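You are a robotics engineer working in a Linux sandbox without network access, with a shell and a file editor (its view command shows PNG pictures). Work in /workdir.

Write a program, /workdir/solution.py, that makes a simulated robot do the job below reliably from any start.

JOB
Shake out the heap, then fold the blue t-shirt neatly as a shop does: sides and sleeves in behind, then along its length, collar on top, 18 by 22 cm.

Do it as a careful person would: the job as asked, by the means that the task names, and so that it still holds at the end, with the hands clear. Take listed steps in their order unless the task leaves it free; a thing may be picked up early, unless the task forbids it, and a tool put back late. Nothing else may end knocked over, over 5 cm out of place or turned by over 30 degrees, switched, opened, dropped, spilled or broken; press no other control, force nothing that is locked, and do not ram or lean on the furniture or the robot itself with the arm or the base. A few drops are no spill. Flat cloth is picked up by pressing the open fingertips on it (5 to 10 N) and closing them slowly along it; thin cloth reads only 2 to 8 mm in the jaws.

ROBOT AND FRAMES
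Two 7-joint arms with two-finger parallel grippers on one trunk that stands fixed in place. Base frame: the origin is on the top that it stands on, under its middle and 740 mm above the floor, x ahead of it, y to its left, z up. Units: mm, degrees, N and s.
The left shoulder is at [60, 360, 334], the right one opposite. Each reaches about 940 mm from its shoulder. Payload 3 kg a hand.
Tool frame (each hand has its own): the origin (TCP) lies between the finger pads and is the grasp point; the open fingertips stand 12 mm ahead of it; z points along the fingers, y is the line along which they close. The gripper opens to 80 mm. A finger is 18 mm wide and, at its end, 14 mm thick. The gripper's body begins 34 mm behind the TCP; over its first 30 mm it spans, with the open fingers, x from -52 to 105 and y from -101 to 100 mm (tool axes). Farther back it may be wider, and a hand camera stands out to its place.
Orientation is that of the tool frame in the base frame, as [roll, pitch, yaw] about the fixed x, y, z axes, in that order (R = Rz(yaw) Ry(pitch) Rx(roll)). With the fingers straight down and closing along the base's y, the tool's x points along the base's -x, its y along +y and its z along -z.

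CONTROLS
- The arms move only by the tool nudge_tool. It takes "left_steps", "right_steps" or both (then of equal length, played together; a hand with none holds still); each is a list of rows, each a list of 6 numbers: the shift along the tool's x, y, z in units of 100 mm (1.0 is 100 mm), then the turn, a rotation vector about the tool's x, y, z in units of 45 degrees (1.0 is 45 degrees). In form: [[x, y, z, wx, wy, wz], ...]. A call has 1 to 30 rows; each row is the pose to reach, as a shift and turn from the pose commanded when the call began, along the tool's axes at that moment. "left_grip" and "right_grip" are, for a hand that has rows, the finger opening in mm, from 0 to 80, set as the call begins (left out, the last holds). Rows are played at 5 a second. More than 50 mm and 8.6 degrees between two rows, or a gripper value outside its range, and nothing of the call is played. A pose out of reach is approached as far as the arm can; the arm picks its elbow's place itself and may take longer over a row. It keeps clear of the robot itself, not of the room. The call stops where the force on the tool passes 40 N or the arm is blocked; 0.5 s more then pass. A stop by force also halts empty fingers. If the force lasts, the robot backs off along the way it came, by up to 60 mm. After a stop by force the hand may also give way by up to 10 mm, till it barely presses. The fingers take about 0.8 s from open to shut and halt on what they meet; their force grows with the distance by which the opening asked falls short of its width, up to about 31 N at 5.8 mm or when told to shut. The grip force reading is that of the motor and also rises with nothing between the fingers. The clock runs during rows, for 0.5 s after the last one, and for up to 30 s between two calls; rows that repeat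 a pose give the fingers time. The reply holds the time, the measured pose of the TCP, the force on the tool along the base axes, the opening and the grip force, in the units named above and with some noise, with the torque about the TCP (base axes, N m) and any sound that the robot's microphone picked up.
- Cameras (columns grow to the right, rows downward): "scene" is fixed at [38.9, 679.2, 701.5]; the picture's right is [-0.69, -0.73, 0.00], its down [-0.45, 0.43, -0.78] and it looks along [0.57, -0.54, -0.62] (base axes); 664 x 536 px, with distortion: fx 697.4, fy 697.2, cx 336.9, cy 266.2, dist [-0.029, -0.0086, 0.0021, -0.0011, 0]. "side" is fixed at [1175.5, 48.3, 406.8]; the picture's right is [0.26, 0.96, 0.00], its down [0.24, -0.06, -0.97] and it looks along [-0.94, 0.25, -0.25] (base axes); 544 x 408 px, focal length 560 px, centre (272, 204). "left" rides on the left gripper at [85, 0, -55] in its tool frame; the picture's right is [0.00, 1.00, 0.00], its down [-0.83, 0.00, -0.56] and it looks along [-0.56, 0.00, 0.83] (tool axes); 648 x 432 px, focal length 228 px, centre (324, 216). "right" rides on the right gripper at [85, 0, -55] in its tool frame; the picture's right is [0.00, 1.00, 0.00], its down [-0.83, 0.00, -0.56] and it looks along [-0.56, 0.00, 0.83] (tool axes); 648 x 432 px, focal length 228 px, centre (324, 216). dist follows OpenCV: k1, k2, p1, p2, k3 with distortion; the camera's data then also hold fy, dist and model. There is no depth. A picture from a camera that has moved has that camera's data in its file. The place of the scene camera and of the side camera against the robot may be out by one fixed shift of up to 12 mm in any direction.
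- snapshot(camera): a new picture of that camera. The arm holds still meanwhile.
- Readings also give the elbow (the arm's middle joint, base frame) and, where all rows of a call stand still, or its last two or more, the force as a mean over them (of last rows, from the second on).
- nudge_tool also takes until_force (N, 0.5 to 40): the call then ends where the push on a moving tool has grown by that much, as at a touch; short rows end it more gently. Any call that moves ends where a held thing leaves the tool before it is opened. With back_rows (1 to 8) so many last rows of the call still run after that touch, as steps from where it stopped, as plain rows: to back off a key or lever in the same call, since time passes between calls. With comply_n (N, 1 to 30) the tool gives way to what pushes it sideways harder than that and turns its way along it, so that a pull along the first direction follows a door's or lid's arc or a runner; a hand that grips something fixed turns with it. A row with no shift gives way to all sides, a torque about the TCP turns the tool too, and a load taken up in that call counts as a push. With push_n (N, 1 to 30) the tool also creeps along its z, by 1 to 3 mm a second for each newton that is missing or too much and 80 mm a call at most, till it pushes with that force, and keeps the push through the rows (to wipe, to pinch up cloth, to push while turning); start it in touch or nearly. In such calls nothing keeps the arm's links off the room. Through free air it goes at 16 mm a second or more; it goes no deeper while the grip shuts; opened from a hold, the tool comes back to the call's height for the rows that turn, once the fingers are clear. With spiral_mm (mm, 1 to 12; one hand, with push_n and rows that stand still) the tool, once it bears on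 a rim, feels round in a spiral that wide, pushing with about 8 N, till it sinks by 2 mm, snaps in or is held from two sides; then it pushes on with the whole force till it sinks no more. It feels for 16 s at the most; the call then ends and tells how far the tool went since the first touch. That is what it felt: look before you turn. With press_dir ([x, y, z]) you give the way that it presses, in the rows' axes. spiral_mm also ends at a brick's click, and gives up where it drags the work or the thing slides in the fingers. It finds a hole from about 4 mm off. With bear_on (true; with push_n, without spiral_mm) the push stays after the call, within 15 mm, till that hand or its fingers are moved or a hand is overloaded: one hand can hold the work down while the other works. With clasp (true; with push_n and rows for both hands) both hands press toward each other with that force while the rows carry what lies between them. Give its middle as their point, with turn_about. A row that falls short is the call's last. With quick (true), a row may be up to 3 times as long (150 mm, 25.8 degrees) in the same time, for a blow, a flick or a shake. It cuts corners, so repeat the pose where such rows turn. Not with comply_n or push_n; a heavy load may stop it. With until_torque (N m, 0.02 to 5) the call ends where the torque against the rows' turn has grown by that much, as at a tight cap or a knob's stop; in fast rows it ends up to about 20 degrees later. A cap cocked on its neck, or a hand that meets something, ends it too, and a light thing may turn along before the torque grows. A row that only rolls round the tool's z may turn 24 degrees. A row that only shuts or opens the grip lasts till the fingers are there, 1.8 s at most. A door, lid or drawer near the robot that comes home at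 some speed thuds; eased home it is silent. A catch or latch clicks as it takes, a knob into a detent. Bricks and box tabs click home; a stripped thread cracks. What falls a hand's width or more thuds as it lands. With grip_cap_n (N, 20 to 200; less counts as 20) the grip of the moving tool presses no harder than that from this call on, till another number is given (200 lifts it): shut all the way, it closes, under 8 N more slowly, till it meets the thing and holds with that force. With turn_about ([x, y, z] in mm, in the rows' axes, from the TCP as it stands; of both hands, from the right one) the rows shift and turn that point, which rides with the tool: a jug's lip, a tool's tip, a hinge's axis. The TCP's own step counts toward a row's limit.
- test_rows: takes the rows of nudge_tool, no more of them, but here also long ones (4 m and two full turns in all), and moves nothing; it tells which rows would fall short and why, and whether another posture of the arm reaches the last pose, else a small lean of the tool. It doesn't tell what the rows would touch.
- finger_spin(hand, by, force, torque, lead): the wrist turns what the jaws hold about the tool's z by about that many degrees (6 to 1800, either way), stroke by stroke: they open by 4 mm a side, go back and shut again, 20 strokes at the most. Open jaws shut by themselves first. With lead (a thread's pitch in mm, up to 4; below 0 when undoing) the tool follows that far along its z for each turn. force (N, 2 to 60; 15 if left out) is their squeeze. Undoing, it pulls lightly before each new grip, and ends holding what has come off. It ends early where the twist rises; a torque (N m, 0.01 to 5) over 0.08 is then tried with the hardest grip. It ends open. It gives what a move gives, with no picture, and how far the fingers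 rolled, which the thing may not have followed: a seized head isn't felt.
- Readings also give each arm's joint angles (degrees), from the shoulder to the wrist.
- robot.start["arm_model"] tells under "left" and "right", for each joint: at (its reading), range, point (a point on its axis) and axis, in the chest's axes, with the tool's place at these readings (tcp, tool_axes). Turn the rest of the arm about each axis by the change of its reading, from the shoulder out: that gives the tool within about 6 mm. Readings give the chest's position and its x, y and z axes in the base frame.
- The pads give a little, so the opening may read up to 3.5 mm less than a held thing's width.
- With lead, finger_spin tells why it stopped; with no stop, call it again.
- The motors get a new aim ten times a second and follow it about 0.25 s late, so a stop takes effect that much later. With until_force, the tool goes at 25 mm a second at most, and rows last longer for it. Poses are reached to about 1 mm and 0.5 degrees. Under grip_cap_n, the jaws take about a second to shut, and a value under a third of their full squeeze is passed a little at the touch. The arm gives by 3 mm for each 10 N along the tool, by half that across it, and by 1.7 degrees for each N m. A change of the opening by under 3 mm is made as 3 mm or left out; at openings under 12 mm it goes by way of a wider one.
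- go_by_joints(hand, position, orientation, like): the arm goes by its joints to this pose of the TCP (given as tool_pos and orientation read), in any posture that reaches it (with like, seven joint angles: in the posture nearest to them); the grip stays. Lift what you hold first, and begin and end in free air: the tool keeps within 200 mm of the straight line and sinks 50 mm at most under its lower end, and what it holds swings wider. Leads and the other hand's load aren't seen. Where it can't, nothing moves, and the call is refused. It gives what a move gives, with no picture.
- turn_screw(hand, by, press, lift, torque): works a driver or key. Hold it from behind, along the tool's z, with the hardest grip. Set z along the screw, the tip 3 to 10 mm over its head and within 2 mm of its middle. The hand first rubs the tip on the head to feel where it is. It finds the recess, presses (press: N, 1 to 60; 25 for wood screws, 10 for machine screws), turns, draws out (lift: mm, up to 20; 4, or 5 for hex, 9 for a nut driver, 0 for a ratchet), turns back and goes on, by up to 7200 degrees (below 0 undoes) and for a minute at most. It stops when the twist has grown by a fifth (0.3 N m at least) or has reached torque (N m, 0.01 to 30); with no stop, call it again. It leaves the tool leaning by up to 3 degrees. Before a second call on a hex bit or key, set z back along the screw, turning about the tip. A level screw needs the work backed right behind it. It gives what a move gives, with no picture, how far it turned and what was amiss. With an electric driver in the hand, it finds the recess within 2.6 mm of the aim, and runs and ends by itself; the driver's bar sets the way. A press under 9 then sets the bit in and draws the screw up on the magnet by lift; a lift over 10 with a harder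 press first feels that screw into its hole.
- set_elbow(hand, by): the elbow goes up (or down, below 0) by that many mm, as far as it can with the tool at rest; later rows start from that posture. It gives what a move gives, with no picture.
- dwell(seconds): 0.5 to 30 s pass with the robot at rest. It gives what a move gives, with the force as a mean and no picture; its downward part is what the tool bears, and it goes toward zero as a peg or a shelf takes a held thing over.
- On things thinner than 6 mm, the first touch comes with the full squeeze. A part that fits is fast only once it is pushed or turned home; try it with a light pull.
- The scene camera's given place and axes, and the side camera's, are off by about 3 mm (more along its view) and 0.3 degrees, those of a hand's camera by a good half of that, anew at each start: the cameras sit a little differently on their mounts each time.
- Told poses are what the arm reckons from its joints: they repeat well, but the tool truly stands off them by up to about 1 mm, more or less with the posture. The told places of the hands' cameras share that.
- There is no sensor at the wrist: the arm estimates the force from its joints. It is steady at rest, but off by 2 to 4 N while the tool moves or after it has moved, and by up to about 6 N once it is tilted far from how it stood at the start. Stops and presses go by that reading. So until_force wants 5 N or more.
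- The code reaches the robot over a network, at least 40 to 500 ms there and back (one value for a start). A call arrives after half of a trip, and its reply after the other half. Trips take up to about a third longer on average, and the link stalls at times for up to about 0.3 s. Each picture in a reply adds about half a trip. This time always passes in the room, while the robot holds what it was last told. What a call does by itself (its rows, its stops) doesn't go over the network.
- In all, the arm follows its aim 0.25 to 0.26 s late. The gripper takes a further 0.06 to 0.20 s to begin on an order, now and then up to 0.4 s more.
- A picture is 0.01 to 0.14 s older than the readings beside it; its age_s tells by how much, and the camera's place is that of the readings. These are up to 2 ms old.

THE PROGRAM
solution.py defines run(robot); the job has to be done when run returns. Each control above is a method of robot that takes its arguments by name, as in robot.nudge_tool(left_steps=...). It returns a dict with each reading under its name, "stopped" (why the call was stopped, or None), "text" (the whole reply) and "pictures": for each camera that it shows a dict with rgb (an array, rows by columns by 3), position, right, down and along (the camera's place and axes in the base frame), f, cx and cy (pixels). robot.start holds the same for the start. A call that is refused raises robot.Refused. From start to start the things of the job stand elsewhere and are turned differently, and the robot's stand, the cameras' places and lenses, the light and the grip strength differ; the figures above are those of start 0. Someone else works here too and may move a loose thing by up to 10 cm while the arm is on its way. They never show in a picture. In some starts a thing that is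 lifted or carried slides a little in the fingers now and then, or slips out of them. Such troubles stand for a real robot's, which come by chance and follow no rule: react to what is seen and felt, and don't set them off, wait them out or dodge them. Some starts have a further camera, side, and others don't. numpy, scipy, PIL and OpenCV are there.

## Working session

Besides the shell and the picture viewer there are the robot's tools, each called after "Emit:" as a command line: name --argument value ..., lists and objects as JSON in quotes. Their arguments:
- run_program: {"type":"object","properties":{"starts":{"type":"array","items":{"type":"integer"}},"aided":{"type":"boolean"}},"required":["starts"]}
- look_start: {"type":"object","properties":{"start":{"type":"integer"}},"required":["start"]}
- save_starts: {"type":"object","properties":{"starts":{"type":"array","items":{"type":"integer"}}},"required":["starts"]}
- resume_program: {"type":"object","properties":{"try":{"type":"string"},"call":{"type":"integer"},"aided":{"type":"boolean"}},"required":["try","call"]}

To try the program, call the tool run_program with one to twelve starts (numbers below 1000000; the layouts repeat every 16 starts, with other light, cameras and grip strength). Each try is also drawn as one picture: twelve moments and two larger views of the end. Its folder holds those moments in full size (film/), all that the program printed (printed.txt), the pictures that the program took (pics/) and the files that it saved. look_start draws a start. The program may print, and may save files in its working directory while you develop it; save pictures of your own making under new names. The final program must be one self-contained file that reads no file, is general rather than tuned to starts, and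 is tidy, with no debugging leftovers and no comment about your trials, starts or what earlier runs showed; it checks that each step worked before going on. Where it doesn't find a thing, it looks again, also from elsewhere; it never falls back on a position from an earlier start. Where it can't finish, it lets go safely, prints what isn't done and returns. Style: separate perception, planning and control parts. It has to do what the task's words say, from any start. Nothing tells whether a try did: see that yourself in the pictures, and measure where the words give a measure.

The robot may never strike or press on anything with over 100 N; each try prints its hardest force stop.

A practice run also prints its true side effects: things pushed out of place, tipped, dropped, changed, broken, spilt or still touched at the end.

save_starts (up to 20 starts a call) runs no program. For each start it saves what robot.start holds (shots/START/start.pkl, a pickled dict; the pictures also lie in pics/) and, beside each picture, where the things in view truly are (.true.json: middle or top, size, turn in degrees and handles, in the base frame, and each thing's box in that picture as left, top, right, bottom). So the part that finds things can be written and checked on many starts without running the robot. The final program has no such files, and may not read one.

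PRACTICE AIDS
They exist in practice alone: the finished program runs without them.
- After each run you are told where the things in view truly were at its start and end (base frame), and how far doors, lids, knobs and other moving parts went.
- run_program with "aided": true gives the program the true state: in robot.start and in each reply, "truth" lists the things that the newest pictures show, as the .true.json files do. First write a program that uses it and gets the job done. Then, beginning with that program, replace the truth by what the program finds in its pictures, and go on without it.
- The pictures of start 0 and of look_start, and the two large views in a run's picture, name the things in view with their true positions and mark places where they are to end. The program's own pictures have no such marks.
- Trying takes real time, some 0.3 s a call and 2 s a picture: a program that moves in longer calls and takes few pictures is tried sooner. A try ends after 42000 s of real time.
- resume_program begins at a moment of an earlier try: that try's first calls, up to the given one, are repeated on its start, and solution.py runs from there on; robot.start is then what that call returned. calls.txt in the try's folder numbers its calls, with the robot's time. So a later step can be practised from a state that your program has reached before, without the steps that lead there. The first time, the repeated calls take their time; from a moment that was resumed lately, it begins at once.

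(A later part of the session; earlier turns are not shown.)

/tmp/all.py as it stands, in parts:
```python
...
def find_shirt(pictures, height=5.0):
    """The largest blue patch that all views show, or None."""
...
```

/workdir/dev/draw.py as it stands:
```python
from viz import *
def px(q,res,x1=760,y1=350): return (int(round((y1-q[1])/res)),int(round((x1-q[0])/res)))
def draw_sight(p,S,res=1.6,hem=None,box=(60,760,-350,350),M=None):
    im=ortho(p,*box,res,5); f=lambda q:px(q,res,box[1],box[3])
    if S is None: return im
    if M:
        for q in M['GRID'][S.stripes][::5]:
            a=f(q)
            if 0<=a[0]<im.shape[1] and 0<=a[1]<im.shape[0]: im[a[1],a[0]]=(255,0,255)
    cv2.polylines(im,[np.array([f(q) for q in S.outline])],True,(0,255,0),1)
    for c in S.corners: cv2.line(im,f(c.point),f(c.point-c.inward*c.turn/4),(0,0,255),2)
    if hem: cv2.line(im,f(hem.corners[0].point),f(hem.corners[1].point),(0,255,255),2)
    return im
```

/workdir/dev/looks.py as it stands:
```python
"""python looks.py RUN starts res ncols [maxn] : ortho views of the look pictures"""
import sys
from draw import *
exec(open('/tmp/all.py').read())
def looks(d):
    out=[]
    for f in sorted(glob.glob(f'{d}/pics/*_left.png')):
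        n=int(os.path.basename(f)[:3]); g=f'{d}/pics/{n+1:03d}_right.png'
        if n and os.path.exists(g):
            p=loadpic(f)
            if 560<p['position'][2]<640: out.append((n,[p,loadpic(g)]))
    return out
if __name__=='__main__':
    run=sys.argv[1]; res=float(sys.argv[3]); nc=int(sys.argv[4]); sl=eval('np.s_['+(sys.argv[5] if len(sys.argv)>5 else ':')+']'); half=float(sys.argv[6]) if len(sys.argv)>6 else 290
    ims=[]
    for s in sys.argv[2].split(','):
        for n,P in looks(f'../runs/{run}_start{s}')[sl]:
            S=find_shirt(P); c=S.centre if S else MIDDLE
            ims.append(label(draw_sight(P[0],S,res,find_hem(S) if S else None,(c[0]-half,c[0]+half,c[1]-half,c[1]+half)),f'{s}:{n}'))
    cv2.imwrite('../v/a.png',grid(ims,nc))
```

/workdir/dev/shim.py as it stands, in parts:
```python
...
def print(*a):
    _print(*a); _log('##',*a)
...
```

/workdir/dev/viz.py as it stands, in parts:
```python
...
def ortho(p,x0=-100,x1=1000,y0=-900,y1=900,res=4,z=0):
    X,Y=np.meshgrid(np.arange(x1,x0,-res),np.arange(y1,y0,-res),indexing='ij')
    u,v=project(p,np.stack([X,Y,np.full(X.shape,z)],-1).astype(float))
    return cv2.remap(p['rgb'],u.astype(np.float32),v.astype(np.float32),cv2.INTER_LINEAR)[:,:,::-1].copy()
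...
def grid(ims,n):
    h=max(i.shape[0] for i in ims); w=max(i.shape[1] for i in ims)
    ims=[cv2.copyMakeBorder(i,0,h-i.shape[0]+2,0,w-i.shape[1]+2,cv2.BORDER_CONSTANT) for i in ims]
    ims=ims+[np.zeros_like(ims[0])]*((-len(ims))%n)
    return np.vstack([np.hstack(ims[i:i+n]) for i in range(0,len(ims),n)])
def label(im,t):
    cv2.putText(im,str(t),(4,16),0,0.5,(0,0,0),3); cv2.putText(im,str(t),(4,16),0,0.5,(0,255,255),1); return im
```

View /workdir/v/a.png

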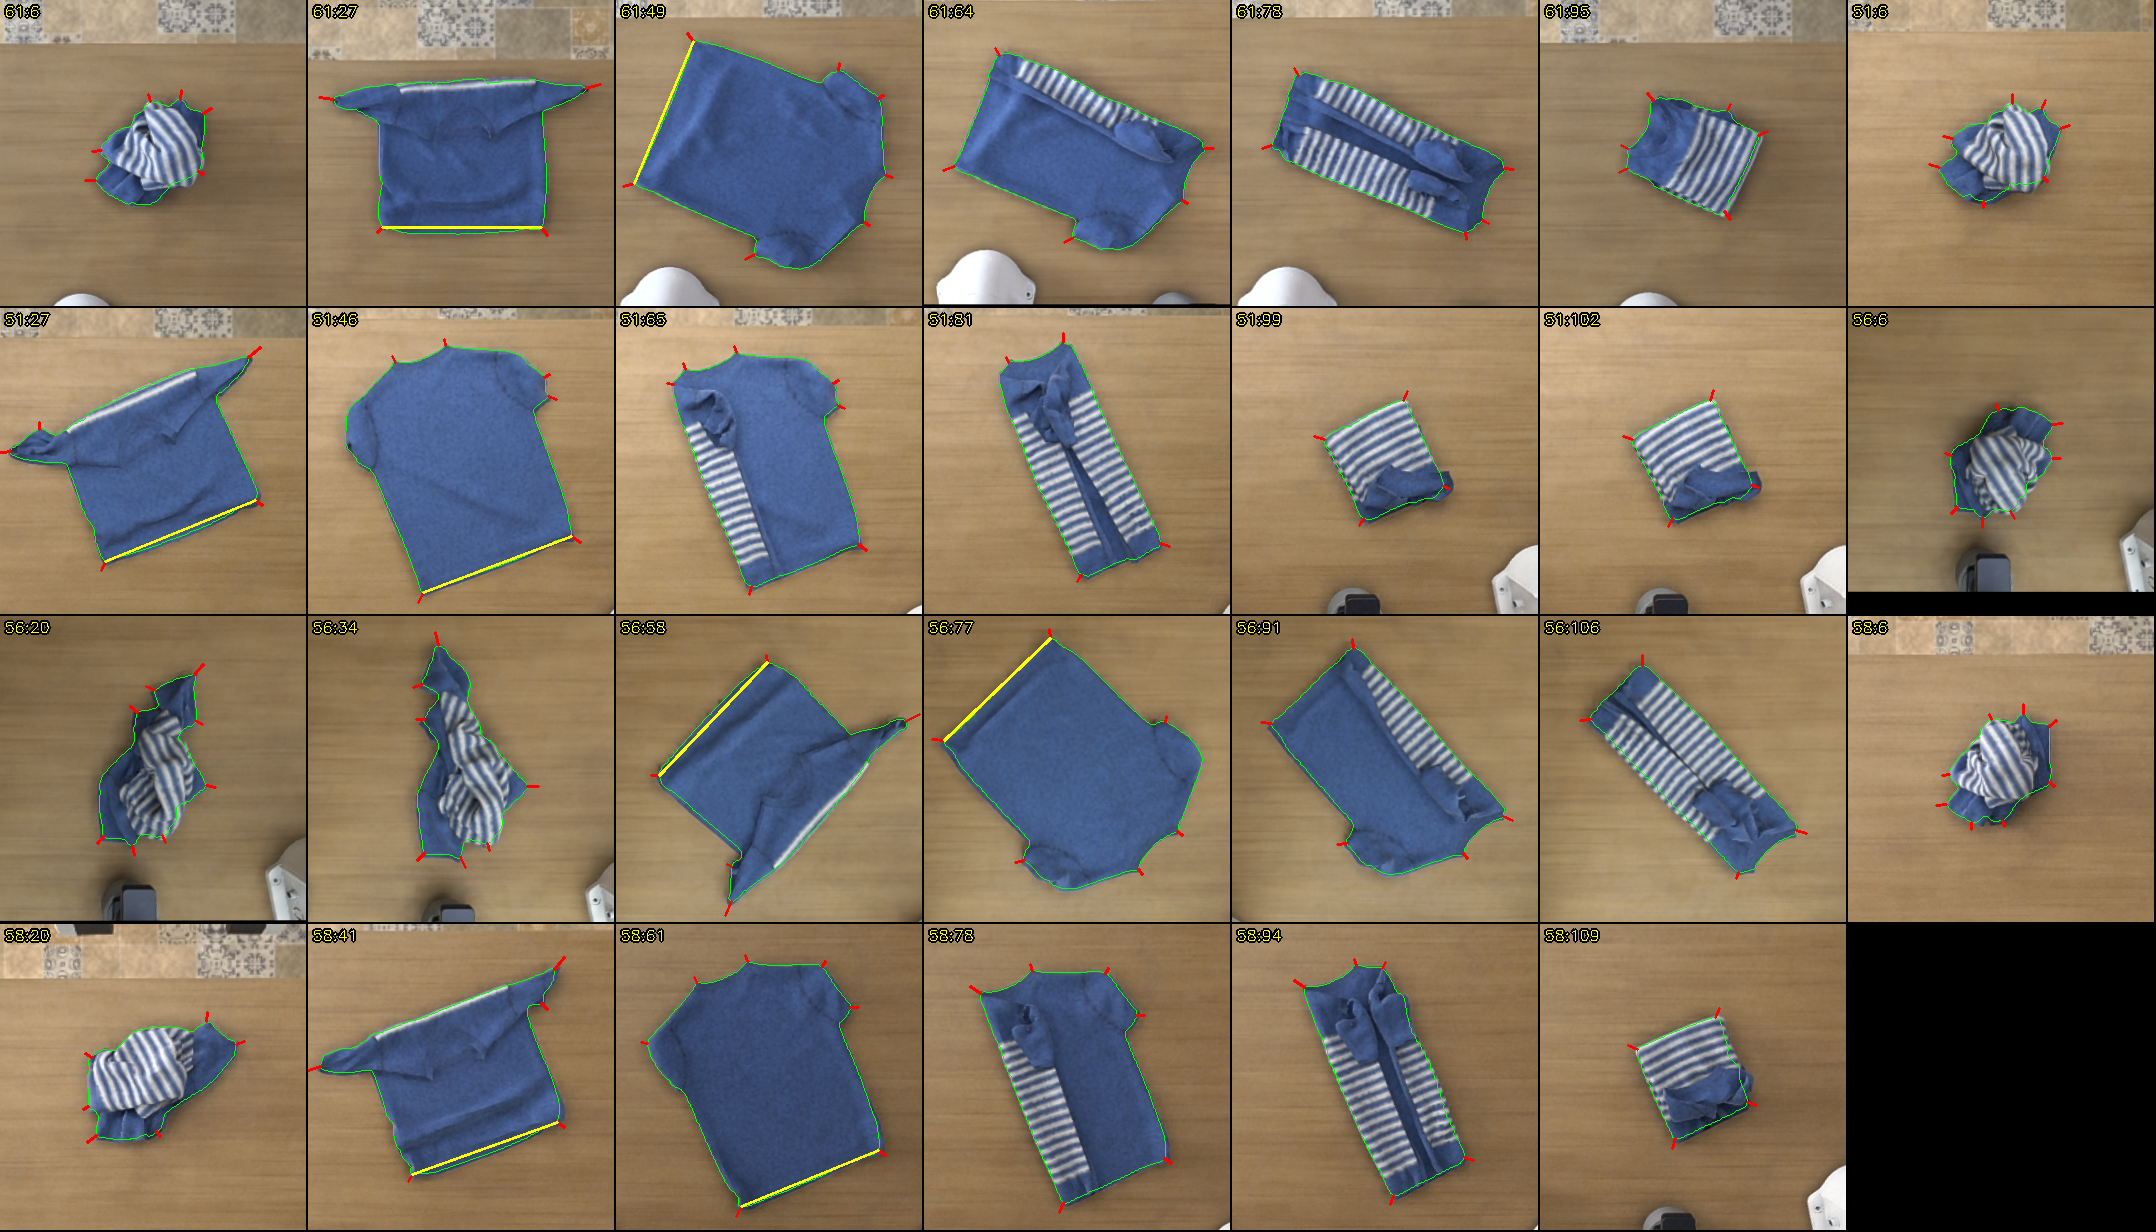

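```bash
cd /workdir/dev
cat > fin.py <<'E'
import sys
from looks import *
ims=[]
for a in sys.argv[2:]:
    s,n=a.split(':'); L=dict(looks(f'../runs/{sys.argv[1]}_start{s}')); n=int(n) if n else max(L); P=L[n]
    S=find_shirt(P,15); c=S.centre; h=150
    for p in P: ims.append(label(ortho(p,c[0]-h,c[0]+h,c[1]-h,c[1]+h,0.8,20),f'{s}:{n}'))
cv2.imwrite('../v/a.png',grid(ims,4))
E
python - <<'E'
from looks import *
for s in (56,58): print(s,[n for n,_ in looks(f'../runs/008_start{s}')])
E
python fin.py 008 61: 51:102 58:109 58: 56: 56:141 2>&1 | tail -1
cd ../runs; for s in 51 58 56; do echo == $s; grep -n -A14 'Folding the collar' 008_start$s/log.txt | grep -v camera | cut -c1-215; done
```

```text
56 [6, 20, 34, 58, 77, 91, 106, 123, 127, 143, 146, 161, 164, 182, 201, 204, 221, 224, 242, 245, 263, 266, 285, 288, 304, 318, 331, 345, 362]
58 [6, 20, 41, 61, 78, 94, 109, 112, 125, 145, 163, 184, 208, 212, 229, 244, 259, 272, 286, 300]
KeyError: 141
== 51
68:## Folding the collar end over
69-64 t147.0 w36444 l=22 lgrip=40 r=22 rgrip=40 L[476, 164, 188] F[0, 1, 0] g40.3 R[560, -51, 187] F[-1, 0, 0] g39.8  | [[194, -129, 13], [189, -74, 9], [459, 53, 12], [444, 19, 27]] [581, 59, 2] 0.49 43.0
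70-65 t148.5 w36447 l=2 lgrip=40 r=2 rgrip=40 L[495, 120, 150] F[0, 0, 0] g40.3 R[592, 8, 150] F[0, 0, 1] g39.8  | [[194, -129, 13], [189, -74, 9], [459, 53, 12], [444, 19, 27]] [581, 59, 2] 0.49 43.0
73-68 t151.2 w36463 l=5 lgrip=40 r=5 rgrip=40 L[496, 121, 27] F[0, 0, 0] g40.3 R[592, 8, 27] F[0, 0, 1] g39.8  | [[194, -129, 13], [189, -74, 9], [459, 53, 12], [444, 19, 27]] [582, 59, 2] 0.49 43.0
74-69 t152.8 w36487 push_n=8.0 l=4 r=4 L[495, 121, 16] F[0, 0, 3] g40.3 R[592, 10, 18] F[-1, -2, 5] g40.0  | [[194, -129, 13], [189, -74, 9], [459, 53, 12], [444, 19, 27]] [582, 59, 2] 0.49 43.0
75-70 t158.5 w36617 push_n=8.0 l=1 lgrip=0 r=1 rgrip=0 L[496, 121, 15] F[0, -1, 7] g4.2 R[592, 11, 18] F[-2, -2, 9] g2.2  | [[207, -123, 13], [201, -71, 10], [473, 58, 13], [460, 23, 27]] [588, 66, 4] 0.48 43.0
76-71 t164.0 w36727 l=22 r=22 L[224, -10, 69] F[0, 0, 0] g4.2 R[254, -157, 76] F[1, -1, -1] g2.0  | [[209, -123, 14], [202, -73, 10], [263, -50, 17], [347, -115, 17]] [278, -101, 57] 0.23 75.0
77-72 t165.2 w36753 l=2 r=2 L[216, -13, 42] F[0, -1, 0] g4.2 R[242, -160, 42] F[0, -1, 1] g2.0  | [[209, -123, 15], [202, -73, 10], [262, -51, 15], [347, -117, 17]] [267, -106, 33] 0.23 52.0
78-73 t166.6 w36784 l=1 lgrip=32 r=1 rgrip=32 L[216, -13, 42] F[0, 0, 0] g32.2 R[242, -160, 42] F[0, -2, 0] g31.9  | [[210, -122, 15], [202, -74, 10], [263, -50, 17], [347, -116, 17]] [275, -104, 34] 0.23 66.0
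79-74 t168.1 w36810 l=3 r=3 L[215, -14, 150] F[1, 0, 0] g32.2 R[243, -159, 150] F[-2, -1, -2] g31.9  | [[209, -122, 15], [202, -73, 10], [263, -50, 17], [347, -116, 17]] [271, -107, 35] 0.23 66.0
80-75 t171.8 w36826 l=15 r=15 L[342, 91, 521] F[-1, 0, 0] g32.2 R[340, -206, 520] F[0, -1, -1] g31.9  | [[209, -122, 15], [202, -73, 10], [263, -50, 17], [347, -116, 17]] [271, -107, 35] 0.23 66.0
== 58
82:## Folding the collar end over
83-77 t157.6 w36553 l=15 lgrip=40 r=15 rgrip=40 L[548, 125, 150] F[0, 0, -2] g39.8 R[586, -16, 150] F[0, 1, 0] g40.0  | [[217, -125, 15], [194, -78, 24], [494, 69, 14], [538, -43, 22]] [575, 85, 2] 0.5 36.0
86-80 t159.6 w36567 l=5 lgrip=40 r=5 rgrip=40 L[548, 125, 27] F[-1, 0, 0] g39.8 R[584, -17, 27] F[0, 0, 1] g40.0  | [[217, -125, 15], [194, -78, 24], [494, 69, 14], [538, -43, 22]] [575, 85, 2] 0.5 36.0
87-81 t161.0 w36595 push_n=8.0 l=4 r=4 L[549, 125, 16] F[0, 0, 5] g39.8 R[583, -15, 20] F[0, 1, 1] g40.0  | [[217, -125, 15], [194, -78, 24], [494, 69, 14], [539, -42, 22]] [575, 85, 2] 0.49 36.0
88-82 t162.6 w36632 push_n=8.0 l=1 lgrip=0 r=1 rgrip=0 L[548, 124, 16] F[-4, -1, 8] g3.1 R[583, -14, 17] F[-1, 0, 8] g2.8  | [[227, -110, 16], [205, -63, 25], [510, 76, 14], [550, -35, 22]] [583, 86, 3] 0.47 37.0
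89-83 t168.6 w36753 l=22 r=22 L[253, 4, 158] F[0, 0, 2] g2.5 R[304, -132, 134] F[0, 1, 2] g2.5  | [[227, -109, 17], [205, -62, 24], [254, -5, 15], [304, -133, 22]] [284, -36, 137] 0.23 156.0
90-## Setback: an arm fell short of its aim
91-84 t170.0 w36782 l=3 r=3 L[253, 4, 60] F[-3, 0, 0] g2.5 R[305, -131, 60] F[-2, 0, 3] g2.5  | [[228, -109, 16], [208, -66, 25], [251, -6, 9], [306, -134, 11]] [286, -35, 46] 0.23 58.0
92-85 t171.2 w36804 l=1 lgrip=32 r=1 rgrip=32 L[253, 4, 60] F[-2, 0, 0] g31.4 R[305, -132, 60] F[-1, 0, 2] g31.4  | [[228, -109, 17], [208, -67, 24], [251, -5, 10], [306, -134, 12]] [285, -36, 34] 0.23 62.0
93-86 t173.5 w36842 l=3 r=3 L[253, 5, 150] F[-1, 0, -2] g31.4 R[304, -131, 149] F[-1, 1, 0] g31.4  | [[228, -109, 17], [208, -67, 23], [251, -5, 10], [306, -134, 12]] [284, -38, 32] 0.23 65.0
94-87 t177.3 w36851 l=15 r=15 L[344, 93, 520] F[0, 2, 0] g31.4 R[344, -207, 520] F[0, 1, 1] g31.4  | [[228, -109, 17], [208, -67, 23], [251, -5, 10], [306, -134, 12]] [284, -38, 32] 0.23 65.0
--
270:## Folding the collar end over
271-249 t498.4 w41235 l=12 lgrip=40 r=12 rgrip=40 L[232, 95, 152] F[-1, 0, -2] g39.8 R[248, -49, 150] F[-1, 0, 1] g40.0  | [[624, 78, 14], [642, -12, 22], [325, 13, 11], [300, 88, 20]] [215, 35, 2] 0.48 36.0
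274-252 t500.6 w41250 l=5 lgrip=40 r=5 rgrip=40 L[234, 95, 26] F[0, 0, -1] g39.8 R[248, -50, 28] F[0, 0, 2] g40.0  | [[624, 78, 14], [642, -12, 22], [325, 13, 11], [300, 88, 20]] [215, 35, 2] 0.48 36.0
275-253 t502.1 w41272 push_n=8.0 l=4 r=4 L[234, 95, 17] F[-1, 0, 1] g39.8 R[248, -48, 23] F[0, -1, 1] g40.0  | [[624, 78, 14], [642, -12, 22], [325, 13, 11], [299, 89, 21]] [215, 35, 2] 0.48 36.0
276-254 t507.7 w41395 push_n=8.0 l=1 lgrip=0 r=1 rgrip=0 L[234, 94, 16] F[0, -2, 8] g4.5 R[248, -46, 16] F[1, -2, 8] g4.2  | [[612, 29, 21], [631, -10, 22], [312, 15, 11], [285, 90, 19]] [222, 33, 7] 0.47 36.0
277-255 t513.0 w41500 l=22 r=22 L[604, 88, 75] F[-2, 0, -2] g4.2 R[584, -58, 72] F[0, 1, 3] g3.9  | [[607, 32, 21], [625, -8, 23], [570, 4, 19], [538, 102, 18]] [581, 29, 60] 0.22 77.0
278-256 t514.0 w41522 l=2 r=2 L[617, 86, 43] F[-1, 0, -1] g4.2 R[596, -58, 42] F[0, 0, 3] g3.9  | [[607, 34, 17], [622, -8, 23], [571, 5, 20], [539, 102, 20]] [591, 29, 33] 0.22 47.0
279-257 t515.2 w41544 l=1 lgrip=32 r=1 rgrip=32 L[617, 86, 43] F[-1, 1, -1] g32.2 R[597, -58, 42] F[-1, 0, 3] g31.9  | [[606, 33, 19], [622, -8, 24], [570, 5, 20], [538, 102, 19]] [587, 26, 35] 0.22 51.0
280-258 t516.4 w41567 l=3 r=3 L[617, 86, 150] F[-2, 0, -1] g32.2 R[595, -57, 150] F[0, 0, 0] g31.9  | [[606, 33, 19], [626, -10, 10], [571, 4, 20], [538, 102, 19]] [661, 16, 2] 0.25 43.0
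281-259 t519.5 w41598 l=12 r=12 L[578, 168, 520] F[1, 2, -1] g32.2 R[577, -135, 520] F[0, -1, 0] g31.9  | [[606, 33, 19], [626, -10, 10], [571, 4, 20], [538, 102, 19]] [661, 16, 2] 0.25 42.0
284-## The folded shirt measures 174 by 221 mm
== 56
91:## Folding the collar end over
92-85 t189.9 w36809 l=22 lgrip=40 r=22 rgrip=40 L[260, 20, 200] F[-2, -1, 0] g40.2 R[422, -138, 199] F[-1, 1, 0] g40.2  | [[551, 189, 27], [575, 152, 16], [347, -96, 16], [347, -32, 14]] [278, -132, 2] 0.46 40.0
93-86 t191.4 w36812 l=3 lgrip=40 r=3 rgrip=40 L[241, -69, 151] F[-1, 0, 0] g40.2 R[436, -78, 150] F[0, 0, 0] g40.2  | [[551, 189, 27], [575, 152, 16], [347, -96, 16], [347, -32, 14]] [278, -132, 2] 0.46 40.0
96-89 t195.2 w36826 l=5 lgrip=40 r=5 rgrip=40 L[241, -68, 27] F[0, -1, 2] g40.2 R[437, -79, 27] F[0, 1, 2] g40.2  | [[551, 189, 27], [575, 152, 16], [347, -96, 16], [347, -32, 14]] [278, -132, 2] 0.46 40.0
97-90 t196.8 w36845 push_n=8.0 l=4 r=4 L[242, -68, 21] F[0, -3, 2] g40.2 R[437, -78, 22] F[0, 2, 3] g40.2  | [[551, 189, 27], [575, 151, 16], [347, -96, 16], [347, -32, 14]] [278, -132, 2] 0.46 40.0
98-91 t202.7 w36947 push_n=8.0 l=1 lgrip=0 r=1 rgrip=0 L[243, -69, 20] F[-2, 1, 8] g1.8 R[438, -78, 16] F[-3, 0, 8] g2.2  | [[555, 176, 27], [574, 141, 16], [356, -97, 15], [342, -34, 13]] [282, -128, 10] 0.45 40.0
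99-92 t204.6 w36988 l=22 r=22 L[249, -63, 45] F[0, 1, -1] g1.8 R[439, -76, 31] F[0, 0, -2] g2.2  | [[555, 176, 27], [574, 141, 16], [359, -96, 16], [343, -33, 13]] [286, -125, 17] 0.45 39.0
100-## Setback: an arm fell short of its aim
101-93 t205.6 w37003 l=1 r=1 L[249, -63, 45] F[0, 1, -1] g1.8 R[439, -76, 31] F[0, 0, -2] g2.2  | [[555, 176, 27], [574, 141, 16], [359, -96, 16], [343, -33, 13]] [286, -125, 17] 0.45 39.0
102-94 t207.0 w37023 l=1 lgrip=32 r=1 rgrip=32 L[249, -63, 45] F[0, 1, -1] g31.8 R[439, -76, 31] F[0, 0, -2] g32.3  | [[555, 176, 27], [574, 141, 16], [357, -97, 15], [342, -34, 13]] [281, -129, 2] 0.46 39.0
103-95 t208.4 w37035 l=3 r=3 L[249, -62, 150] F[0, -1, 2] g31.8 R[439, -76, 150] F[0, 1, -2] g32.3  | [[555, 176, 27], [574, 141, 16], [357, -97, 15], [342, -34, 13]] [281, -129, 2] 0.46 39.0
104-96 t213.7 w37051 l=22 r=22 L[452, 331, 475] F[0, 0, 0] g31.8 R[452, -246, 475] F[-1, 0, 0] g32.3  | [[555, 176, 27], [574, 141, 16], [357, -97, 15], [342, -34, 13]] [281, -129, 2] 0.46 39.0
105-97 t215.7 w37057 l=5 r=5 L[552, 239, 520] F[0, -2, -2] g31.8 R[552, -63, 521] F[-1, 0, 0] g32.3  | [[555, 176, 27], [574, 141, 16], [357, -97, 15], [342, -34, 13]] [281, -129, 2] 0.46 39.0
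--
111:## Folding the collar end over
112-103 t223.9 w37088 l=17 lgrip=40 r=17 rgrip=40 L[325, 23, 150] F[-2, 0, -1] g39.8 R[332, -163, 150] F[0, 1, 0] g40.3  | [[555, 176, 27], [574, 141, 16], [357, -97, 15], [342, -34, 13]] [281, -129, 2] 0.46 39.0
115-106 t226.7 w37103 l=5 lgrip=40 r=5 rgrip=40 L[325, 24, 27] F[-2, 0, -2] g39.8 R[334, -163, 27] F[-1, 1, 0] g40.3  | [[555, 176, 28], [574, 141, 16], [357, -97, 15], [342, -34, 13]] [281, -129, 2] 0.46 39.0
116-107 t228.3 w37133 push_n=8.0 l=4 r=4 L[326, 24, 17] F[0, 0, 5] g39.8 R[334, -163, 20] F[0, 0, 2] g40.3  | [[555, 176, 28], [574, 141, 16], [356, -97, 16], [343, -34, 13]] [281, -129, 2] 0.45 39.0
117-108 t229.9 w37169 push_n=8.0 l=1 lgrip=0 r=1 rgrip=0 L[326, 24, 16] F[0, -2, 6] g2.8 R[335, -163, 20] F[0, 0, 7] g2.2  | [[540, 176, 27], [561, 144, 16], [352, -98, 16], [345, -25, 16]] [286, -126, 5] 0.45 41.0
118-109 t235.6 w37303 l=22 r=22 L[419, 109, 51] F[1, -1, 0] g2.8 R[597, 77, 76] F[-1, 0, 0] g2.2  | [[546, 173, 27], [562, 145, 16], [520, 51, 8], [455, 92, 49]] [542, 45, 38] 0.22 83.0
119-110 t236.8 w37340 l=2 r=2 L[422, 112, 42] F[1, -2, 0] g2.8 R[607, 84, 42] F[0, 1, 0] g2.2  | [[546, 173, 26], [560, 148, 13], [520, 51, 8], [458, 98, 41]] [549, 48, 27] 0.22 73.0
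120-111 t238.2 w37381 l=1 lgrip=32 r=1 rgrip=32 L[422, 112, 42] F[1, -2, 0] g31.8 R[608, 84, 42] F[0, 1, -1] g32.2  | [[547, 173, 26], [561, 148, 13], [521, 51, 8], [476, 105, 39]] [557, 45, 24] 0.23 71.0
121-112 t239.8 w37415 l=3 r=3 L[422, 112, 150] F[-1, 0, -2] g31.8 R[607, 85, 151] F[0, 0, -2] g32.2  | [[547, 173, 26], [561, 148, 13], [521, 51, 8], [476, 106, 40]] [557, 45, 25] 0.23 71.0
122-113 t245.1 w37437 l=22 r=22 L[545, 229, 520] F[-1, -2, 0] g31.8 R[563, -23, 411] F[-1, 0, 0] g32.2  | [[547, 173, 26], [561, 148, 13], [521, 51, 8], [476, 106, 40]] [557, 45, 25] 0.23 71.0
123-114 t247.2 w37445 l=6 r=6 L[545, 230, 520] F[0, -1, 0] g31.8 R[545, -70, 520] F[0, 1, -1] g32.2  | [[547, 173, 26], [561, 148, 13], [521, 51, 8], [476, 106, 40]] [557, 45, 25] 0.23 71.0
--
326:## Folding the collar end over
327-302 t656.6 w42491 l=12 lgrip=40 r=12 rgrip=40 L[235, 76, 151] F[-1, -2, -2] g40.5 R[226, -71, 152] F[0, 1, 0] g40.2  | [[635, 56, 28], [628, -14, 14], [276, -41, 13], [311, 38, 14]] [216, -1, 2] 0.48 37.0
330-305 t659.5 w42504 l=5 lgrip=40 r=5 rgrip=40 L[238, 74, 27] F[0, -1, 1] g40.5 R[230, -70, 27] F[0, 2, 0] g40.2  | [[635, 56, 28], [628, -14, 14], [276, -41, 13], [311, 38, 14]] [216, -1, 2] 0.48 37.0
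331-306 t661.1 w42529 push_n=8.0 l=4 r=4 L[237, 74, 20] F[0, -2, 3] g40.5 R[230, -68, 18] F[0, 0, 1] g40.2  | [[635, 56, 28], [628, -14, 14], [276, -41, 13], [311, 39, 14]] [216, -1, 2] 0.48 37.0
332-307 t663.7 w42578 push_n=8.0 l=1 lgrip=0 r=1 rgrip=0 L[238, 74, 17] F[-1, 0, 8] g0.0 R[230, -68, 16] F[-2, 0, 9] g2.7  | [[624, 49, 28], [615, -20, 14], [261, -43, 13], [298, 37, 14]] [207, -1, 3] 0.47 36.0
333-308 t665.1 w42603 l=3 lgrip=40 L[244, 75, 25] F[-1, -2, 0] g40.0 R[230, -67, 16] F[-3, -2, 25] g2.7  | [[624, 49, 28], [615, -20, 14], [261, -43, 13], [298, 37, 14]] [205, -3, 2] 0.47 36.0
334-309 t666.8 w42633 push_n=8.0 l=4 L[244, 74, 19] F[0, 0, 2] g40.0 R[230, -67, 17] F[0, 2, 2] g2.7  | [[624, 49, 28], [615, -20, 14], [261, -43, 13], [298, 37, 14]] [205, -3, 2] 0.47 36.0
335-310 t672.6 w42744 push_n=8.0 l=1 lgrip=0 L[244, 74, 16] F[-3, -1, 11] g4.1 R[230, -67, 16] F[-2, -1, 24] g2.7  | [[617, 32, 22], [610, -17, 14], [259, -43, 13], [285, 40, 15]] [207, 0, 3] 0.46 37.0
336-311 t677.9 w42851 l=22 r=22 L[580, 86, 74] F[-1, -1, -2] g3.8 R[597, -58, 74] F[0, 1, -1] g2.7  | [[610, 29, 20], [607, -14, 10], [534, -78, 16], [581, 79, 18]] [565, 8, 52] 0.22 81.0
337-312 t679.1 w42881 l=2 r=2 L[594, 85, 41] F[-2, 0, 1] g3.8 R[609, -59, 43] F[-1, 2, 0] g2.7  | [[611, 30, 16], [610, -13, 7], [535, -77, 16], [585, 78, 10]] [576, 9, 36] 0.22 49.0
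338-313 t680.5 w42911 l=1 lgrip=32 r=1 rgrip=32 L[594, 85, 41] F[-2, 0, 0] g31.8 R[609, -59, 43] F[0, 2, -1] g31.6  | [[610, 28, 18], [610, -12, 9], [535, -77, 16], [583, 76, 12]] [571, 8, 38] 0.22 52.0
339-314 t682.1 w42939 l=3 r=3 L[594, 85, 150] F[-2, 0, -1] g31.8 R[609, -59, 150] F[0, 1, -1] g31.6  | [[610, 27, 16], [610, -12, 8], [535, -78, 16], [584, 79, 15]] [585, 6, 40] 0.23 57.0
340-315 t685.6 w42959 l=13 r=13 L[574, 161, 520] F[0, -1, -1] g31.8 R[574, -140, 520] F[0, 1, 1] g31.6  | [[610, 27, 16], [610, -12, 8], [535, -78, 16], [584, 79, 15]] [585, 6, 40] 0.23 58.0
```

```bash
cd /workdir/runs; cut -d'|' -f1 008_start50/log.txt | grep -v camera; echo; cut -d'|' -f1 008_start57/log.txt | grep -v camera | head -60; grep -h STOP 008*/log.txt | cut -d'|' -f1; head -c 2500 008_start50/calls.txt
```

```text
1 t2.6 w34768 l=10 r=10 L[429, 200, 619] F[1, 0, 0] g79.9 R[430, -200, 620] F[0, 0, -1] g79.9  
4 t10.0 w34797 l=3 r=3 L[375, 140, 520] F[1, 1, 1] g79.9 R[375, -161, 520] F[0, 0, 0] g79.9  
## Shaking the heap out by two corners
7 t15.8 w34814 l=16 lgrip=40 r=16 rgrip=40 L[328, 95, 151] F[0, -1, 1] g40.0 R[341, -118, 150] F[0, -1, 0] g40.0  
10 t17.7 w34830 l=5 lgrip=40 r=5 rgrip=40 L[328, 96, 26] F[2, 1, 2] g40.0 R[341, -118, 27] F[-1, -1, 1] g40.0  
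11 t19.1 w34852 push_n=8.0 l=4 r=4 L[328, 95, 22] F[2, 0, 2] g40.0 R[341, -118, 18] F[0, 0, 0] g40.0  
12 t24.6 w35036 push_n=8.0 l=1 lgrip=0 r=1 rgrip=0 L[328, 95, 16] F[0, 2, 8] g2.7 R[342, -117, 15] F[0, -1, 8] g3.6  
13 t28.0 w35147 l=14 r=14 L[359, 221, 467] F[1, 0, 0] g2.5 R[209, 68, 467] F[1, 0, -1] g3.4  
14 t35.3 w35283 until_force=5.5 l=9 r=9 L[470, 333, 467] F[-1, -2, 0] g2.5 R[98, -45, 466] F[3, 3, 0] g3.4 STOP stopped in row 9 (right hand): the force on the tool changed by as muc 
15 t36.1 w35300 l=1 r=1 L[462, 325, 468] F[1, 0, 0] g2.5 R[106, -36, 466] F[1, 1, -1] g3.4  
16 t38.3 w35340 quick=True l=8 r=8 L[462, 325, 398] F[0, -1, -1] g2.5 R[106, -36, 396] F[1, 1, 0] g3.4  
17 t42.3 w35422 l=15 r=15 L[657, 126, 26] F[-1, -1, 2] g2.5 R[298, -230, 26] F[1, 1, -1] g3.4  
18 t43.5 w35449 l=1 lgrip=32 r=1 rgrip=32 L[657, 126, 26] F[0, -1, 1] g31.7 R[298, -231, 26] F[0, 0, 0] g32.6  
19 t44.6 w35468 l=3 r=3 L[657, 127, 67] F[2, -1, 0] g31.7 R[298, -231, 53] F[0, 0, -1] g32.6  
## Setback: an arm fell short of its aim
20 t45.4 w35471 l=3 r=3 L[657, 127, 95] F[1, 0, 1] g31.7 R[298, -231, 53] F[0, 0, -1] g32.6  
21 t46.2 w35474 l=22 r=22 L[657, 127, 95] F[1, 0, 1] g31.7 R[298, -231, 53] F[0, 0, -1] g32.6  
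22 t47.1 w35477 l=17 r=17 L[639, 145, 115] F[1, 1, 0] g31.7 R[298, -231, 53] F[0, 0, -1] g32.6  
23 t48.0 w35480 l=3 r=3 L[639, 145, 127] F[1, 0, 0] g31.7 R[298, -231, 53] F[0, 0, -1] g32.6  
## Not right yet: an arm fell short of its aim
24 t48.8 w35484 l=22 r=22 L[639, 145, 127] F[1, 0, 0] g31.7 R[298, -231, 53] F[0, 0, -1] g32.6  
25 t49.5 w35487 l=16 r=16 L[621, 163, 145] F[0, -1, 0] g31.7 R[298, -231, 53] F[0, 1, -1] g32.6  
26 t50.3 w35490 l=3 r=3 L[622, 163, 148] F[0, -1, 0] g31.7 R[298, -231, 53] F[0, 1, -1] g32.6  
## Not right yet: an arm fell short of its aim
27 t51.1 w35493 l=22 r=22 L[622, 163, 147] F[0, -1, 0] g31.7 R[298, -231, 53] F[0, 1, -1] g32.6  
28 t52.0 w35497 l=15 r=15 L[603, 181, 166] F[1, -1, 0] g31.7 R[298, -231, 53] F[0, 1, -1] g32.6  
29 t52.8 w35499 l=3 r=3 L[602, 180, 166] F[1, -1, 1] g31.7 R[298, -231, 53] F[0, 1, -2] g32.6  
## Not right yet: an arm fell short of its aim
30 t53.5 w35502 l=22 r=22 L[602, 180, 166] F[1, -1, 1] g31.7 R[298, -231, 53] F[0, 1, -1] g32.6  
31 t54.3 w35506 l=14 r=14 L[584, 198, 184] F[1, 0, 1] g31.7 R[298, -231, 53] F[0, 1, -1] g32.6  
32 t55.1 w35508 l=3 r=3 L[584, 198, 184] F[1, -1, 1] g31.7 R[298, -231, 53] F[0, 1, -1] g32.6  
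## Not right yet: an arm fell short of its aim
## The shirt is not folded as asked: an arm fell short of its aim
33 t55.8 w35511 l=3 r=3 L[584, 198, 184] F[1, -1, 1] g31.7 R[298, -231, 53] F[0, 1, -1] g32.6  

1 t2.6 w34767 l=9 r=9 L[430, 200, 620] F[1, -1, -2] g80.0 R[430, -200, 621] F[-1, -1, -1] g80.0  
4 t18.9 w34825 l=4 r=4 L[348, 162, 520] F[3, 0, 0] g80.0 R[348, -138, 520] F[0, -1, 0] g80.0  
## Shaking the heap out by two corners
7 t25.5 w34845 l=16 lgrip=40 r=16 rgrip=40 L[252, 105, 150] F[3, 0, 1] g40.0 R[360, -74, 150] F[-1, -1, -1] g40.0  
10 t27.9 w34862 l=5 lgrip=40 r=5 rgrip=40 L[252, 104, 27] F[1, 0, 0] g40.0 R[360, -74, 28] F[0, -1, -1] g40.0  
11 t29.4 w34893 push_n=8.0 l=4 r=4 L[252, 105, 20] F[1, -1, 1] g40.0 R[360, -74, 16] F[-1, -2, 3] g39.9  
12 t35.1 w35127 push_n=8.0 l=1 lgrip=0 r=1 rgrip=0 L[252, 104, 15] F[1, 0, 9] g4.0 R[361, -73, 16] F[0, -2, 8] g3.7  
13 t38.7 w35224 l=14 r=14 L[240, 102, 468] F[2, 1, -1] g3.8 R[241, -108, 466] F[-1, -2, -1] g3.7  
14 t45.5 w35383 until_force=5.5 l=9 r=9 L[238, 244, 467] F[2, -3, 0] g3.8 R[243, -250, 467] F[0, 1, 0] g3.7 STOP stopped in row 8 (left hand): the force on the tool changed by as much 
15 t46.4 w35403 l=1 r=1 L[239, 231, 467] F[1, 0, 1] g3.8 R[243, -237, 467] F[0, 0, 0] g3.7  
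16 t48.7 w35450 quick=True l=8 r=8 L[238, 231, 398] F[3, -1, 1] g3.8 R[242, -237, 397] F[-1, -1, 0] g3.7  
17 t52.4 w35527 l=15 r=15 L[512, 236, 27] F[0, -1, 0] g3.8 R[520, -231, 27] F[0, -1, 0] g3.7  
18 t53.7 w35553 l=1 lgrip=32 r=1 rgrip=32 L[512, 237, 27] F[0, -1, 0] g31.8 R[520, -232, 26] F[0, -1, 0] g31.7  
19 t55.0 w35574 l=3 r=3 L[512, 236, 151] F[3, 0, -1] g31.8 R[519, -232, 151] F[1, -1, 0] g31.7  
20 t58.1 w35582 l=12 r=12 L[437, 150, 521] F[2, 0, -2] g31.8 R[436, -151, 521] F[0, -2, 0] g31.7  
## Shaking the shirt out by its hem
23 t64.5 w35602 l=22 lgrip=40 r=22 rgrip=40 L[296, 148, 180] F[3, -1, 2] g39.8 R[278, -128, 180] F[-1, -2, -1] g39.7  
24 t65.6 w35606 l=2 lgrip=40 r=2 rgrip=40 L[284, 148, 150] F[3, -1, 1] g39.8 R[264, -125, 150] F[0, -1, 0] g39.7  
27 t68.0 w35621 l=5 lgrip=40 r=5 rgrip=40 L[284, 148, 26] F[1, -2, 2] g39.8 R[265, -125, 27] F[0, -2, 0] g39.7  
28 t69.5 w35650 push_n=8.0 l=4 r=4 L[283, 147, 22] F[1, -3, 2] g39.8 R[263, -125, 17] F[-1, -2, 5] g39.5  
29 t71.8 w35697 push_n=8.0 l=1 lgrip=0 r=1 rgrip=0 L[283, 147, 20] F[2, -3, 6] g2.7 R[263, -123, 17] F[-1, 1, 7] g3.6  
30 t76.3 w35780 l=19 r=19 L[175, 248, 557] F[3, 0, -2] g2.6 R[450, 252, 554] F[-1, -2, -2] g3.3  
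31 t79.1 w35823 quick=True l=8 r=8 L[175, 248, 487] F[3, 0, 0] g2.6 R[450, 252, 485] F[0, -2, -2] g3.3  
32 t83.2 w35887 l=17 r=17 L[180, -168, 28] F[2, 0, 1] g2.6 R[457, -164, 28] F[-2, 0, 1] g3.3  
33 t84.5 w35903 l=1 lgrip=32 r=1 rgrip=32 L[179, -168, 28] F[2, 0, 1] g31.6 R[458, -164, 28] F[0, 0, 0] g32.3  
34 t85.8 w35908 l=3 r=3 L[180, -167, 150] F[2, -1, -3] g31.6 R[455, -162, 149] F[0, -2, 0] g32.3  
35 t86.9 w35911 l=22 r=22 L[203, -122, 197] F[2, -1, -1] g31.6 R[455, -162, 149] F[0, -1, 0] g32.3  
36 t87.9 w35914 l=15 r=15 L[205, -118, 199] F[3, -1, -2] g31.6 R[448, -180, 168] F[0, 0, 0] g32.3  
## Not right yet: an arm fell short of its aim
37 t89.8 w35918 l=11 r=11 L[222, -83, 235] F[1, -1, 0] g31.6 R[433, -168, 232] F[0, 0, 1] g32.3  
38 t93.1 w35925 l=13 r=13 L[351, 428, 432] F[3, -1, -1] g31.6 R[350, -431, 430] F[0, -1, 0] g32.3  
39 t95.6 w35930 l=8 r=8 L[364, 189, 519] F[1, 0, -1] g31.6 R[363, -108, 517] F[0, -2, 0] g32.3  
## Shaking the shirt out by its hem
42 t101.8 w35945 l=22 lgrip=40 r=22 rgrip=40 L[225, -77, 242] F[3, 0, 0] g39.6 R[449, -168, 150] F[0, -1, 0] g40.3  
43 t102.7 w35948 l=4 lgrip=40 r=4 rgrip=40 L[225, -78, 243] F[3, 0, 0] g39.6 R[450, -169, 150] F[0, -1, 0] g40.3  
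44 t106.1 w35954 l=13 r=13 L[352, 430, 430] F[1, -2, -2] g39.6 R[351, -429, 431] F[0, -2, 0] g40.3  
45 t110.2 w35962 l=16 lgrip=40 r=16 rgrip=40 L[179, -167, 150] F[2, 0, -1] g39.6 R[450, -170, 149] F[1, -2, 0] g40.3  
48 t112.6 w35973 l=5 lgrip=40 r=5 rgrip=40 L[179, -168, 28] F[3, 1, 2] g39.6 R[451, -170, 27] F[0, -1, 0] g40.3  
49 t114.1 w35987 push_n=8.0 l=4 r=4 L[179, -167, 21] F[2, -1, 2] g39.6 R[450, -169, 16] F[0, 0, 0] g40.3  
50 t119.8 w36079 push_n=8.0 l=1 lgrip=0 r=1 rgrip=0 L[180, -168, 18] F[3, -1, 8] g2.8 R[450, -169, 15] F[-1, -2, 3] g3.9  
51 t124.6 w36158 l=18 r=18 L[174, 234, 541] F[6, -1, -1] g2.8 R[447, 254, 556] F[-2, -1, -1] g3.9  
## Setback: an arm fell short of its aim
52 t126.7 w36197 l=12 r=12 L[174, 234, 315] F[6, 1, 0] g2.8 R[446, 256, 308] F[-3, -2, -1] g3.9  
53 t128.0 w36221 l=1 lgrip=32 r=1 rgrip=32 L[173, 233, 316] F[2, 1, 0] g31.8 R[448, 255, 308] F[2, 1, -1] g31.9  
54 t131.1 w36243 l=13 r=13 L[257, 211, 399] F[1, -2, 0] g31.8 R[415, 81, 406] F[-1, -1, 0] g31.9  
55 t135.2 w36254 l=12 r=12 L[350, 431, 430] F[1, 0, -3] g31.8 R[351, -430, 432] F[-1, -2, 0] g31.9  
56 t138.5 w36263 l=8 r=8 L[374, 177, 519] F[3, -2, 1] g31.8 R[376, -124, 521] F[-1, -2, 0] g31.9  
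59 t141.9 w36272 l=6 r=6 L[389, 399, 520] F[3, 0, -2] g31.8 R[388, 101, 521] F[-1, -1, 0] g31.9  
## Shaking the heap out by two corners
62 t147.7 w36288 l=22 lgrip=40 r=22 rgrip=40 L[389, 400, 520] F[3, -1, -1] g39.8 R[172, 206, 190] F[0, -1, 1] g39.9  
63 t151.6 w36297 l=16 r=16 L[350, 430, 430] F[2, 0, -1] g39.8 R[349, -429, 431] F[0, 0, 0] g39.9  
64 t157.0 w36311 l=22 lgrip=40 r=22 rgrip=40 L[500, 234, 162] F[1, 1, 1] g39.8 R[157, 189, 157] F[-1, 0, 0] g39.9  
65 t158.7 w36315 l=1 lgrip=40 r=1 rgrip=40 L[507, 227, 151] F[0, 0, 1] g39.8 R[148, 219, 150] F[-2, -2, 0] g39.9  
68 t160.1 w36322 l=5 lgrip=40 r=5 rgrip=40 L[507, 227, 150] F[0, 0, 0] g39.8 R[148, 219, 151] F[-1, -2, 0] g39.9 STOP stopped in row 1 (left hand): the arm was blocked (arm near the other  
## Setback: stopped in row 1 (left hand): the arm was blocked (arm near the other arm); the commanded pose is now the measured one
69 t165.2 w36339 l=22 r=22 L[390, 390, 504] F[3, 0, -1] g39.8 R[148, 219, 151] F[-1, -2, 0] g39.9  
70 t168.3 w36348 l=12 r=12 L[385, 397, 519] F[3, 0, -2] g39.8 R[385, 98, 520] F[-2, 0, 0] g39.9  
## Shaking the heap out by two corners
73 t175.9 w36374 l=22 lgrip=40 r=22 rgrip=40 L[443, 316, 342] F[0, -1, 0] g39.8 R[147, 218, 149] F[-1, -1, 1] g39.9  
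74 t179.0 w36383 l=12 lgrip=40 r=12 rgrip=40 L[509, 228, 150] F[1, -1, 1] g39.8 R[148, 219, 150] F[0, -1, 1] g39.9  
14 t35.3 w35283 until_force=5.5 l=9 r=9 L[470, 333, 467] F[-1, -2, 0] g2.5 R[98, -45, 466] F[3, 3, 0] g3.4 STOP stopped in row 9 (right hand): the force on the tool changed by as muc 
14 t36.0 w35321 until_force=5.5 l=9 r=9 L[179, 189, 466] F[2, -4, 0] g4.2 R[371, -298, 468] F[-2, 2, -1] g2.8 STOP stopped in row 9 (left hand): the force on the tool changed by as much 
89 t202.2 w37404 until_force=5.5 l=11 r=11 L[360, 180, 469] F[5, -3, -1] g4.5 R[574, 87, 470] F[-5, 2, 0] g6.7 STOP stopped in row 3 (left hand): the force on the tool changed by as much 
37 t87.5 w35738 until_force=5.5 l=5 r=5 L[323, 288, 470] F[2, -4, -1] g3.1 R[698, -83, 465] F[-2, 2, -1] g2.9 STOP stopped in row 5 (right hand): the force on the tool changed by as muc 
143 t309.4 w38411 until_force=5.5 l=9 r=9 L[164, 41, 468] F[1, -4, 0] g4.1 R[453, -247, 467] F[-2, 3, -1] g4.1 STOP stopped in row 6 (right hand): the force on the tool changed by as muc 
160 t347.3 w38980 until_force=5.5 l=5 r=5 L[127, 80, 468] F[0, -2, -2] g2.9 R[488, -283, 466] F[-2, 2, -1] g4.2 STOP stopped in row 5 (right hand): the force on the tool changed by as muc 
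197 t431.2 w40023 until_force=5.5 l=3 r=3 L[384, 312, 467] F[-1, -4, -1] g4.1 R[168, -203, 468] F[2, 5, -2] g2.9 STOP stopped in row 3 (left hand): the force on the tool changed by as much 
216 t473.6 w40614 until_force=5.5 l=4 r=4 L[594, 233, 466] F[-3, -2, -2] g3.4 R[118, 34, 468] F[2, 2, 0] g4.2 STOP stopped in row 4 (left hand): the force on the tool changed by as much 
236 t516.9 w41133 until_force=5.5 l=3 r=3 L[163, 145, 466] F[1, -1, -1] g3.9 R[657, 145, 465] F[-4, 2, 1] g3.4 STOP stopped in row 2 (left hand): the force on the tool changed by as much 
14 t45.5 w35383 until_force=5.5 l=9 r=9 L[238, 244, 467] F[2, -3, 0] g3.8 R[243, -250, 467] F[0, 1, 0] g3.7 STOP stopped in row 8 (left hand): the force on the tool changed by as much 
68 t160.1 w36322 l=5 lgrip=40 r=5 rgrip=40 L[507, 227, 150] F[0, 0, 0] g39.8 R[148, 219, 151] F[-1, -2, 0] g39.9 STOP stopped in row 1 (left hand): the arm was blocked (arm near the other  
90 t208.7 w36584 l=21 r=21 L[508, 229, 63] F[2, 0, -2] g4.3 R[143, 220, 60] F[0, -2, 0] g3.2 STOP stopped in row 3 (right hand): the arm was blocked (arm near the robot 
25 t60.8 w35614 until_force=5.5 l=7 r=7 L[181, 177, 468] F[1, -2, -2] g3.6 R[372, -286, 467] F[-2, 2, 1] g3.9 STOP stopped in row 6 (left hand): the force on the tool changed by as much 
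38 t83.4 w35854 push_n=8.0 l=4 r=4 L[259, 79, 16] F[0, -1, -2] g39.8 R[349, -171, 18] F[1, 1, 1] g39.8 STOP stopped in row 4 (left hand): the arm was blocked (forearm on the robo 
39 t84.3 w35869 push_n=8.0 l=1 lgrip=0 r=1 rgrip=0 L[258, 79, 16] F[-1, -1, 0] g9.0 R[350, -170, 17] F[0, 2, 0] g9.5 STOP stopped in row 1 (left hand): the arm was blocked (forearm on the robo 
41 t89.9 w35942 until_force=5.5 l=1 r=1 L[550, 207, 560] F[1, -4, -1] g4.5 R[656, -46, 559] F[-1, 3, 1] g2.8 STOP stopped in row 1 (left hand): the force on the tool changed by as much 
112 t222.8 w37531 until_force=5.5 l=11 r=11 L[224, -19, 468] F[1, -1, -2] g3.6 R[394, -184, 467] F[-2, 3, 0] g3.9 STOP stopped in row 3 (left hand): the force on the tool changed by as much 
128 t254.7 w38052 until_force=5.5 l=9 r=9 L[444, 235, 468] F[-2, -2, 0] g4.2 R[174, -34, 469] F[2, 2, 1] g2.8 STOP stopped in row 5 (right hand): the force on the tool changed by as muc 
145 t293.9 w38580 until_force=5.5 l=5 r=5 L[636, -144, 465] F[-6, 2, -1] g4.8 R[179, -146, 467] F[3, 0, 1] g2.0 STOP stopped in row 3 (left hand): the force on the tool changed by as much 
168 t343.1 w39350 until_force=5.5 l=4 r=4 L[137, 67, 466] F[-2, 0, -2] g3.1 R[478, -270, 469] F[-1, 1, 2] g0.6 STOP stopped in row 2 (right hand): the held thing left the tool; the comma 
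187 t380.1 w39811 until_force=5.5 l=8 r=8 L[556, 171, 467] F[0, -4, 0] g3.9 R[555, -168, 468] F[-1, 5, 2] g3.1 STOP stopped in row 3 (right hand): the force on the tool changed by as muc 
201 t403.8 w40124 push_n=8.0 l=1 lgrip=0 r=1 rgrip=0 L[253, 120, 16] F[0, 1, 1] g4.5 R[282, -148, 17] F[0, 1, 4] g3.1 STOP stopped in row 1 (left hand): the force on the tool passed its limit a 
12 t35.8 w35053 push_n=8.0 l=1 lgrip=0 r=1 rgrip=0 L[347, 322, 16] F[-1, -4, 16] g2.7 R[466, 138, 15] F[2, 1, 0] g3.4 STOP stopped in row 1 (left hand): the force on the tool passed its limit a 
14 t48.0 w35324 until_force=5.5 l=9 r=9 L[264, 268, 469] F[0, -4, 1] g2.7 R[266, -266, 470] F[3, 3, 1] g3.4 STOP stopped in row 9 (right hand): the force on the tool changed by as muc 
1 2.6 s nudge_tool
2 2.7 s snapshot
3 2.8 s snapshot
4 10.0 s nudge_tool
5 10.1 s snapshot
6 10.2 s snapshot
7 15.8 s nudge_tool
8 15.9 s snapshot
9 16.0 s snapshot
10 17.7 s nudge_tool
11 19.1 s nudge_tool
12 24.6 s nudge_tool
13 28.0 s nudge_tool
14 35.3 s nudge_tool
15 36.1 s nudge_tool
16 38.3 s nudge_tool
17 42.3 s nudge_tool
18 43.5 s nudge_tool
19 44.6 s nudge_tool
20 45.4 s nudge_tool
21 46.2 s nudge_tool
22 47.1 s nudge_tool
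23 48.0 s nudge_tool
24 48.8 s nudge_tool
25 49.5 s nudge_tool
26 50.3 s nudge_tool
27 51.1 s nudge_tool
28 52.0 s nudge_tool
29 52.8 s nudge_tool
30 53.5 s nudge_tool
31 54.3 s nudge_tool
32 55.1 s nudge_tool
33 55.8 s nudge_tool
```

```bash
cd /workdir/dev; python fin.py 008 61: 51:102 58:109 58: 56: 56:146 2>&1 | tail -1; python - <<'E'
from viz import *
import json
for s in (58,61,56):
    print([f for f in os.listdir(f'../runs/008_start{s}/film')][-2:])
E
```

```text
['05_153s.png', '01_31s.png']
['05_86s.png', '04_75s.png']
['00_0s.png', '02_68s.png']
```

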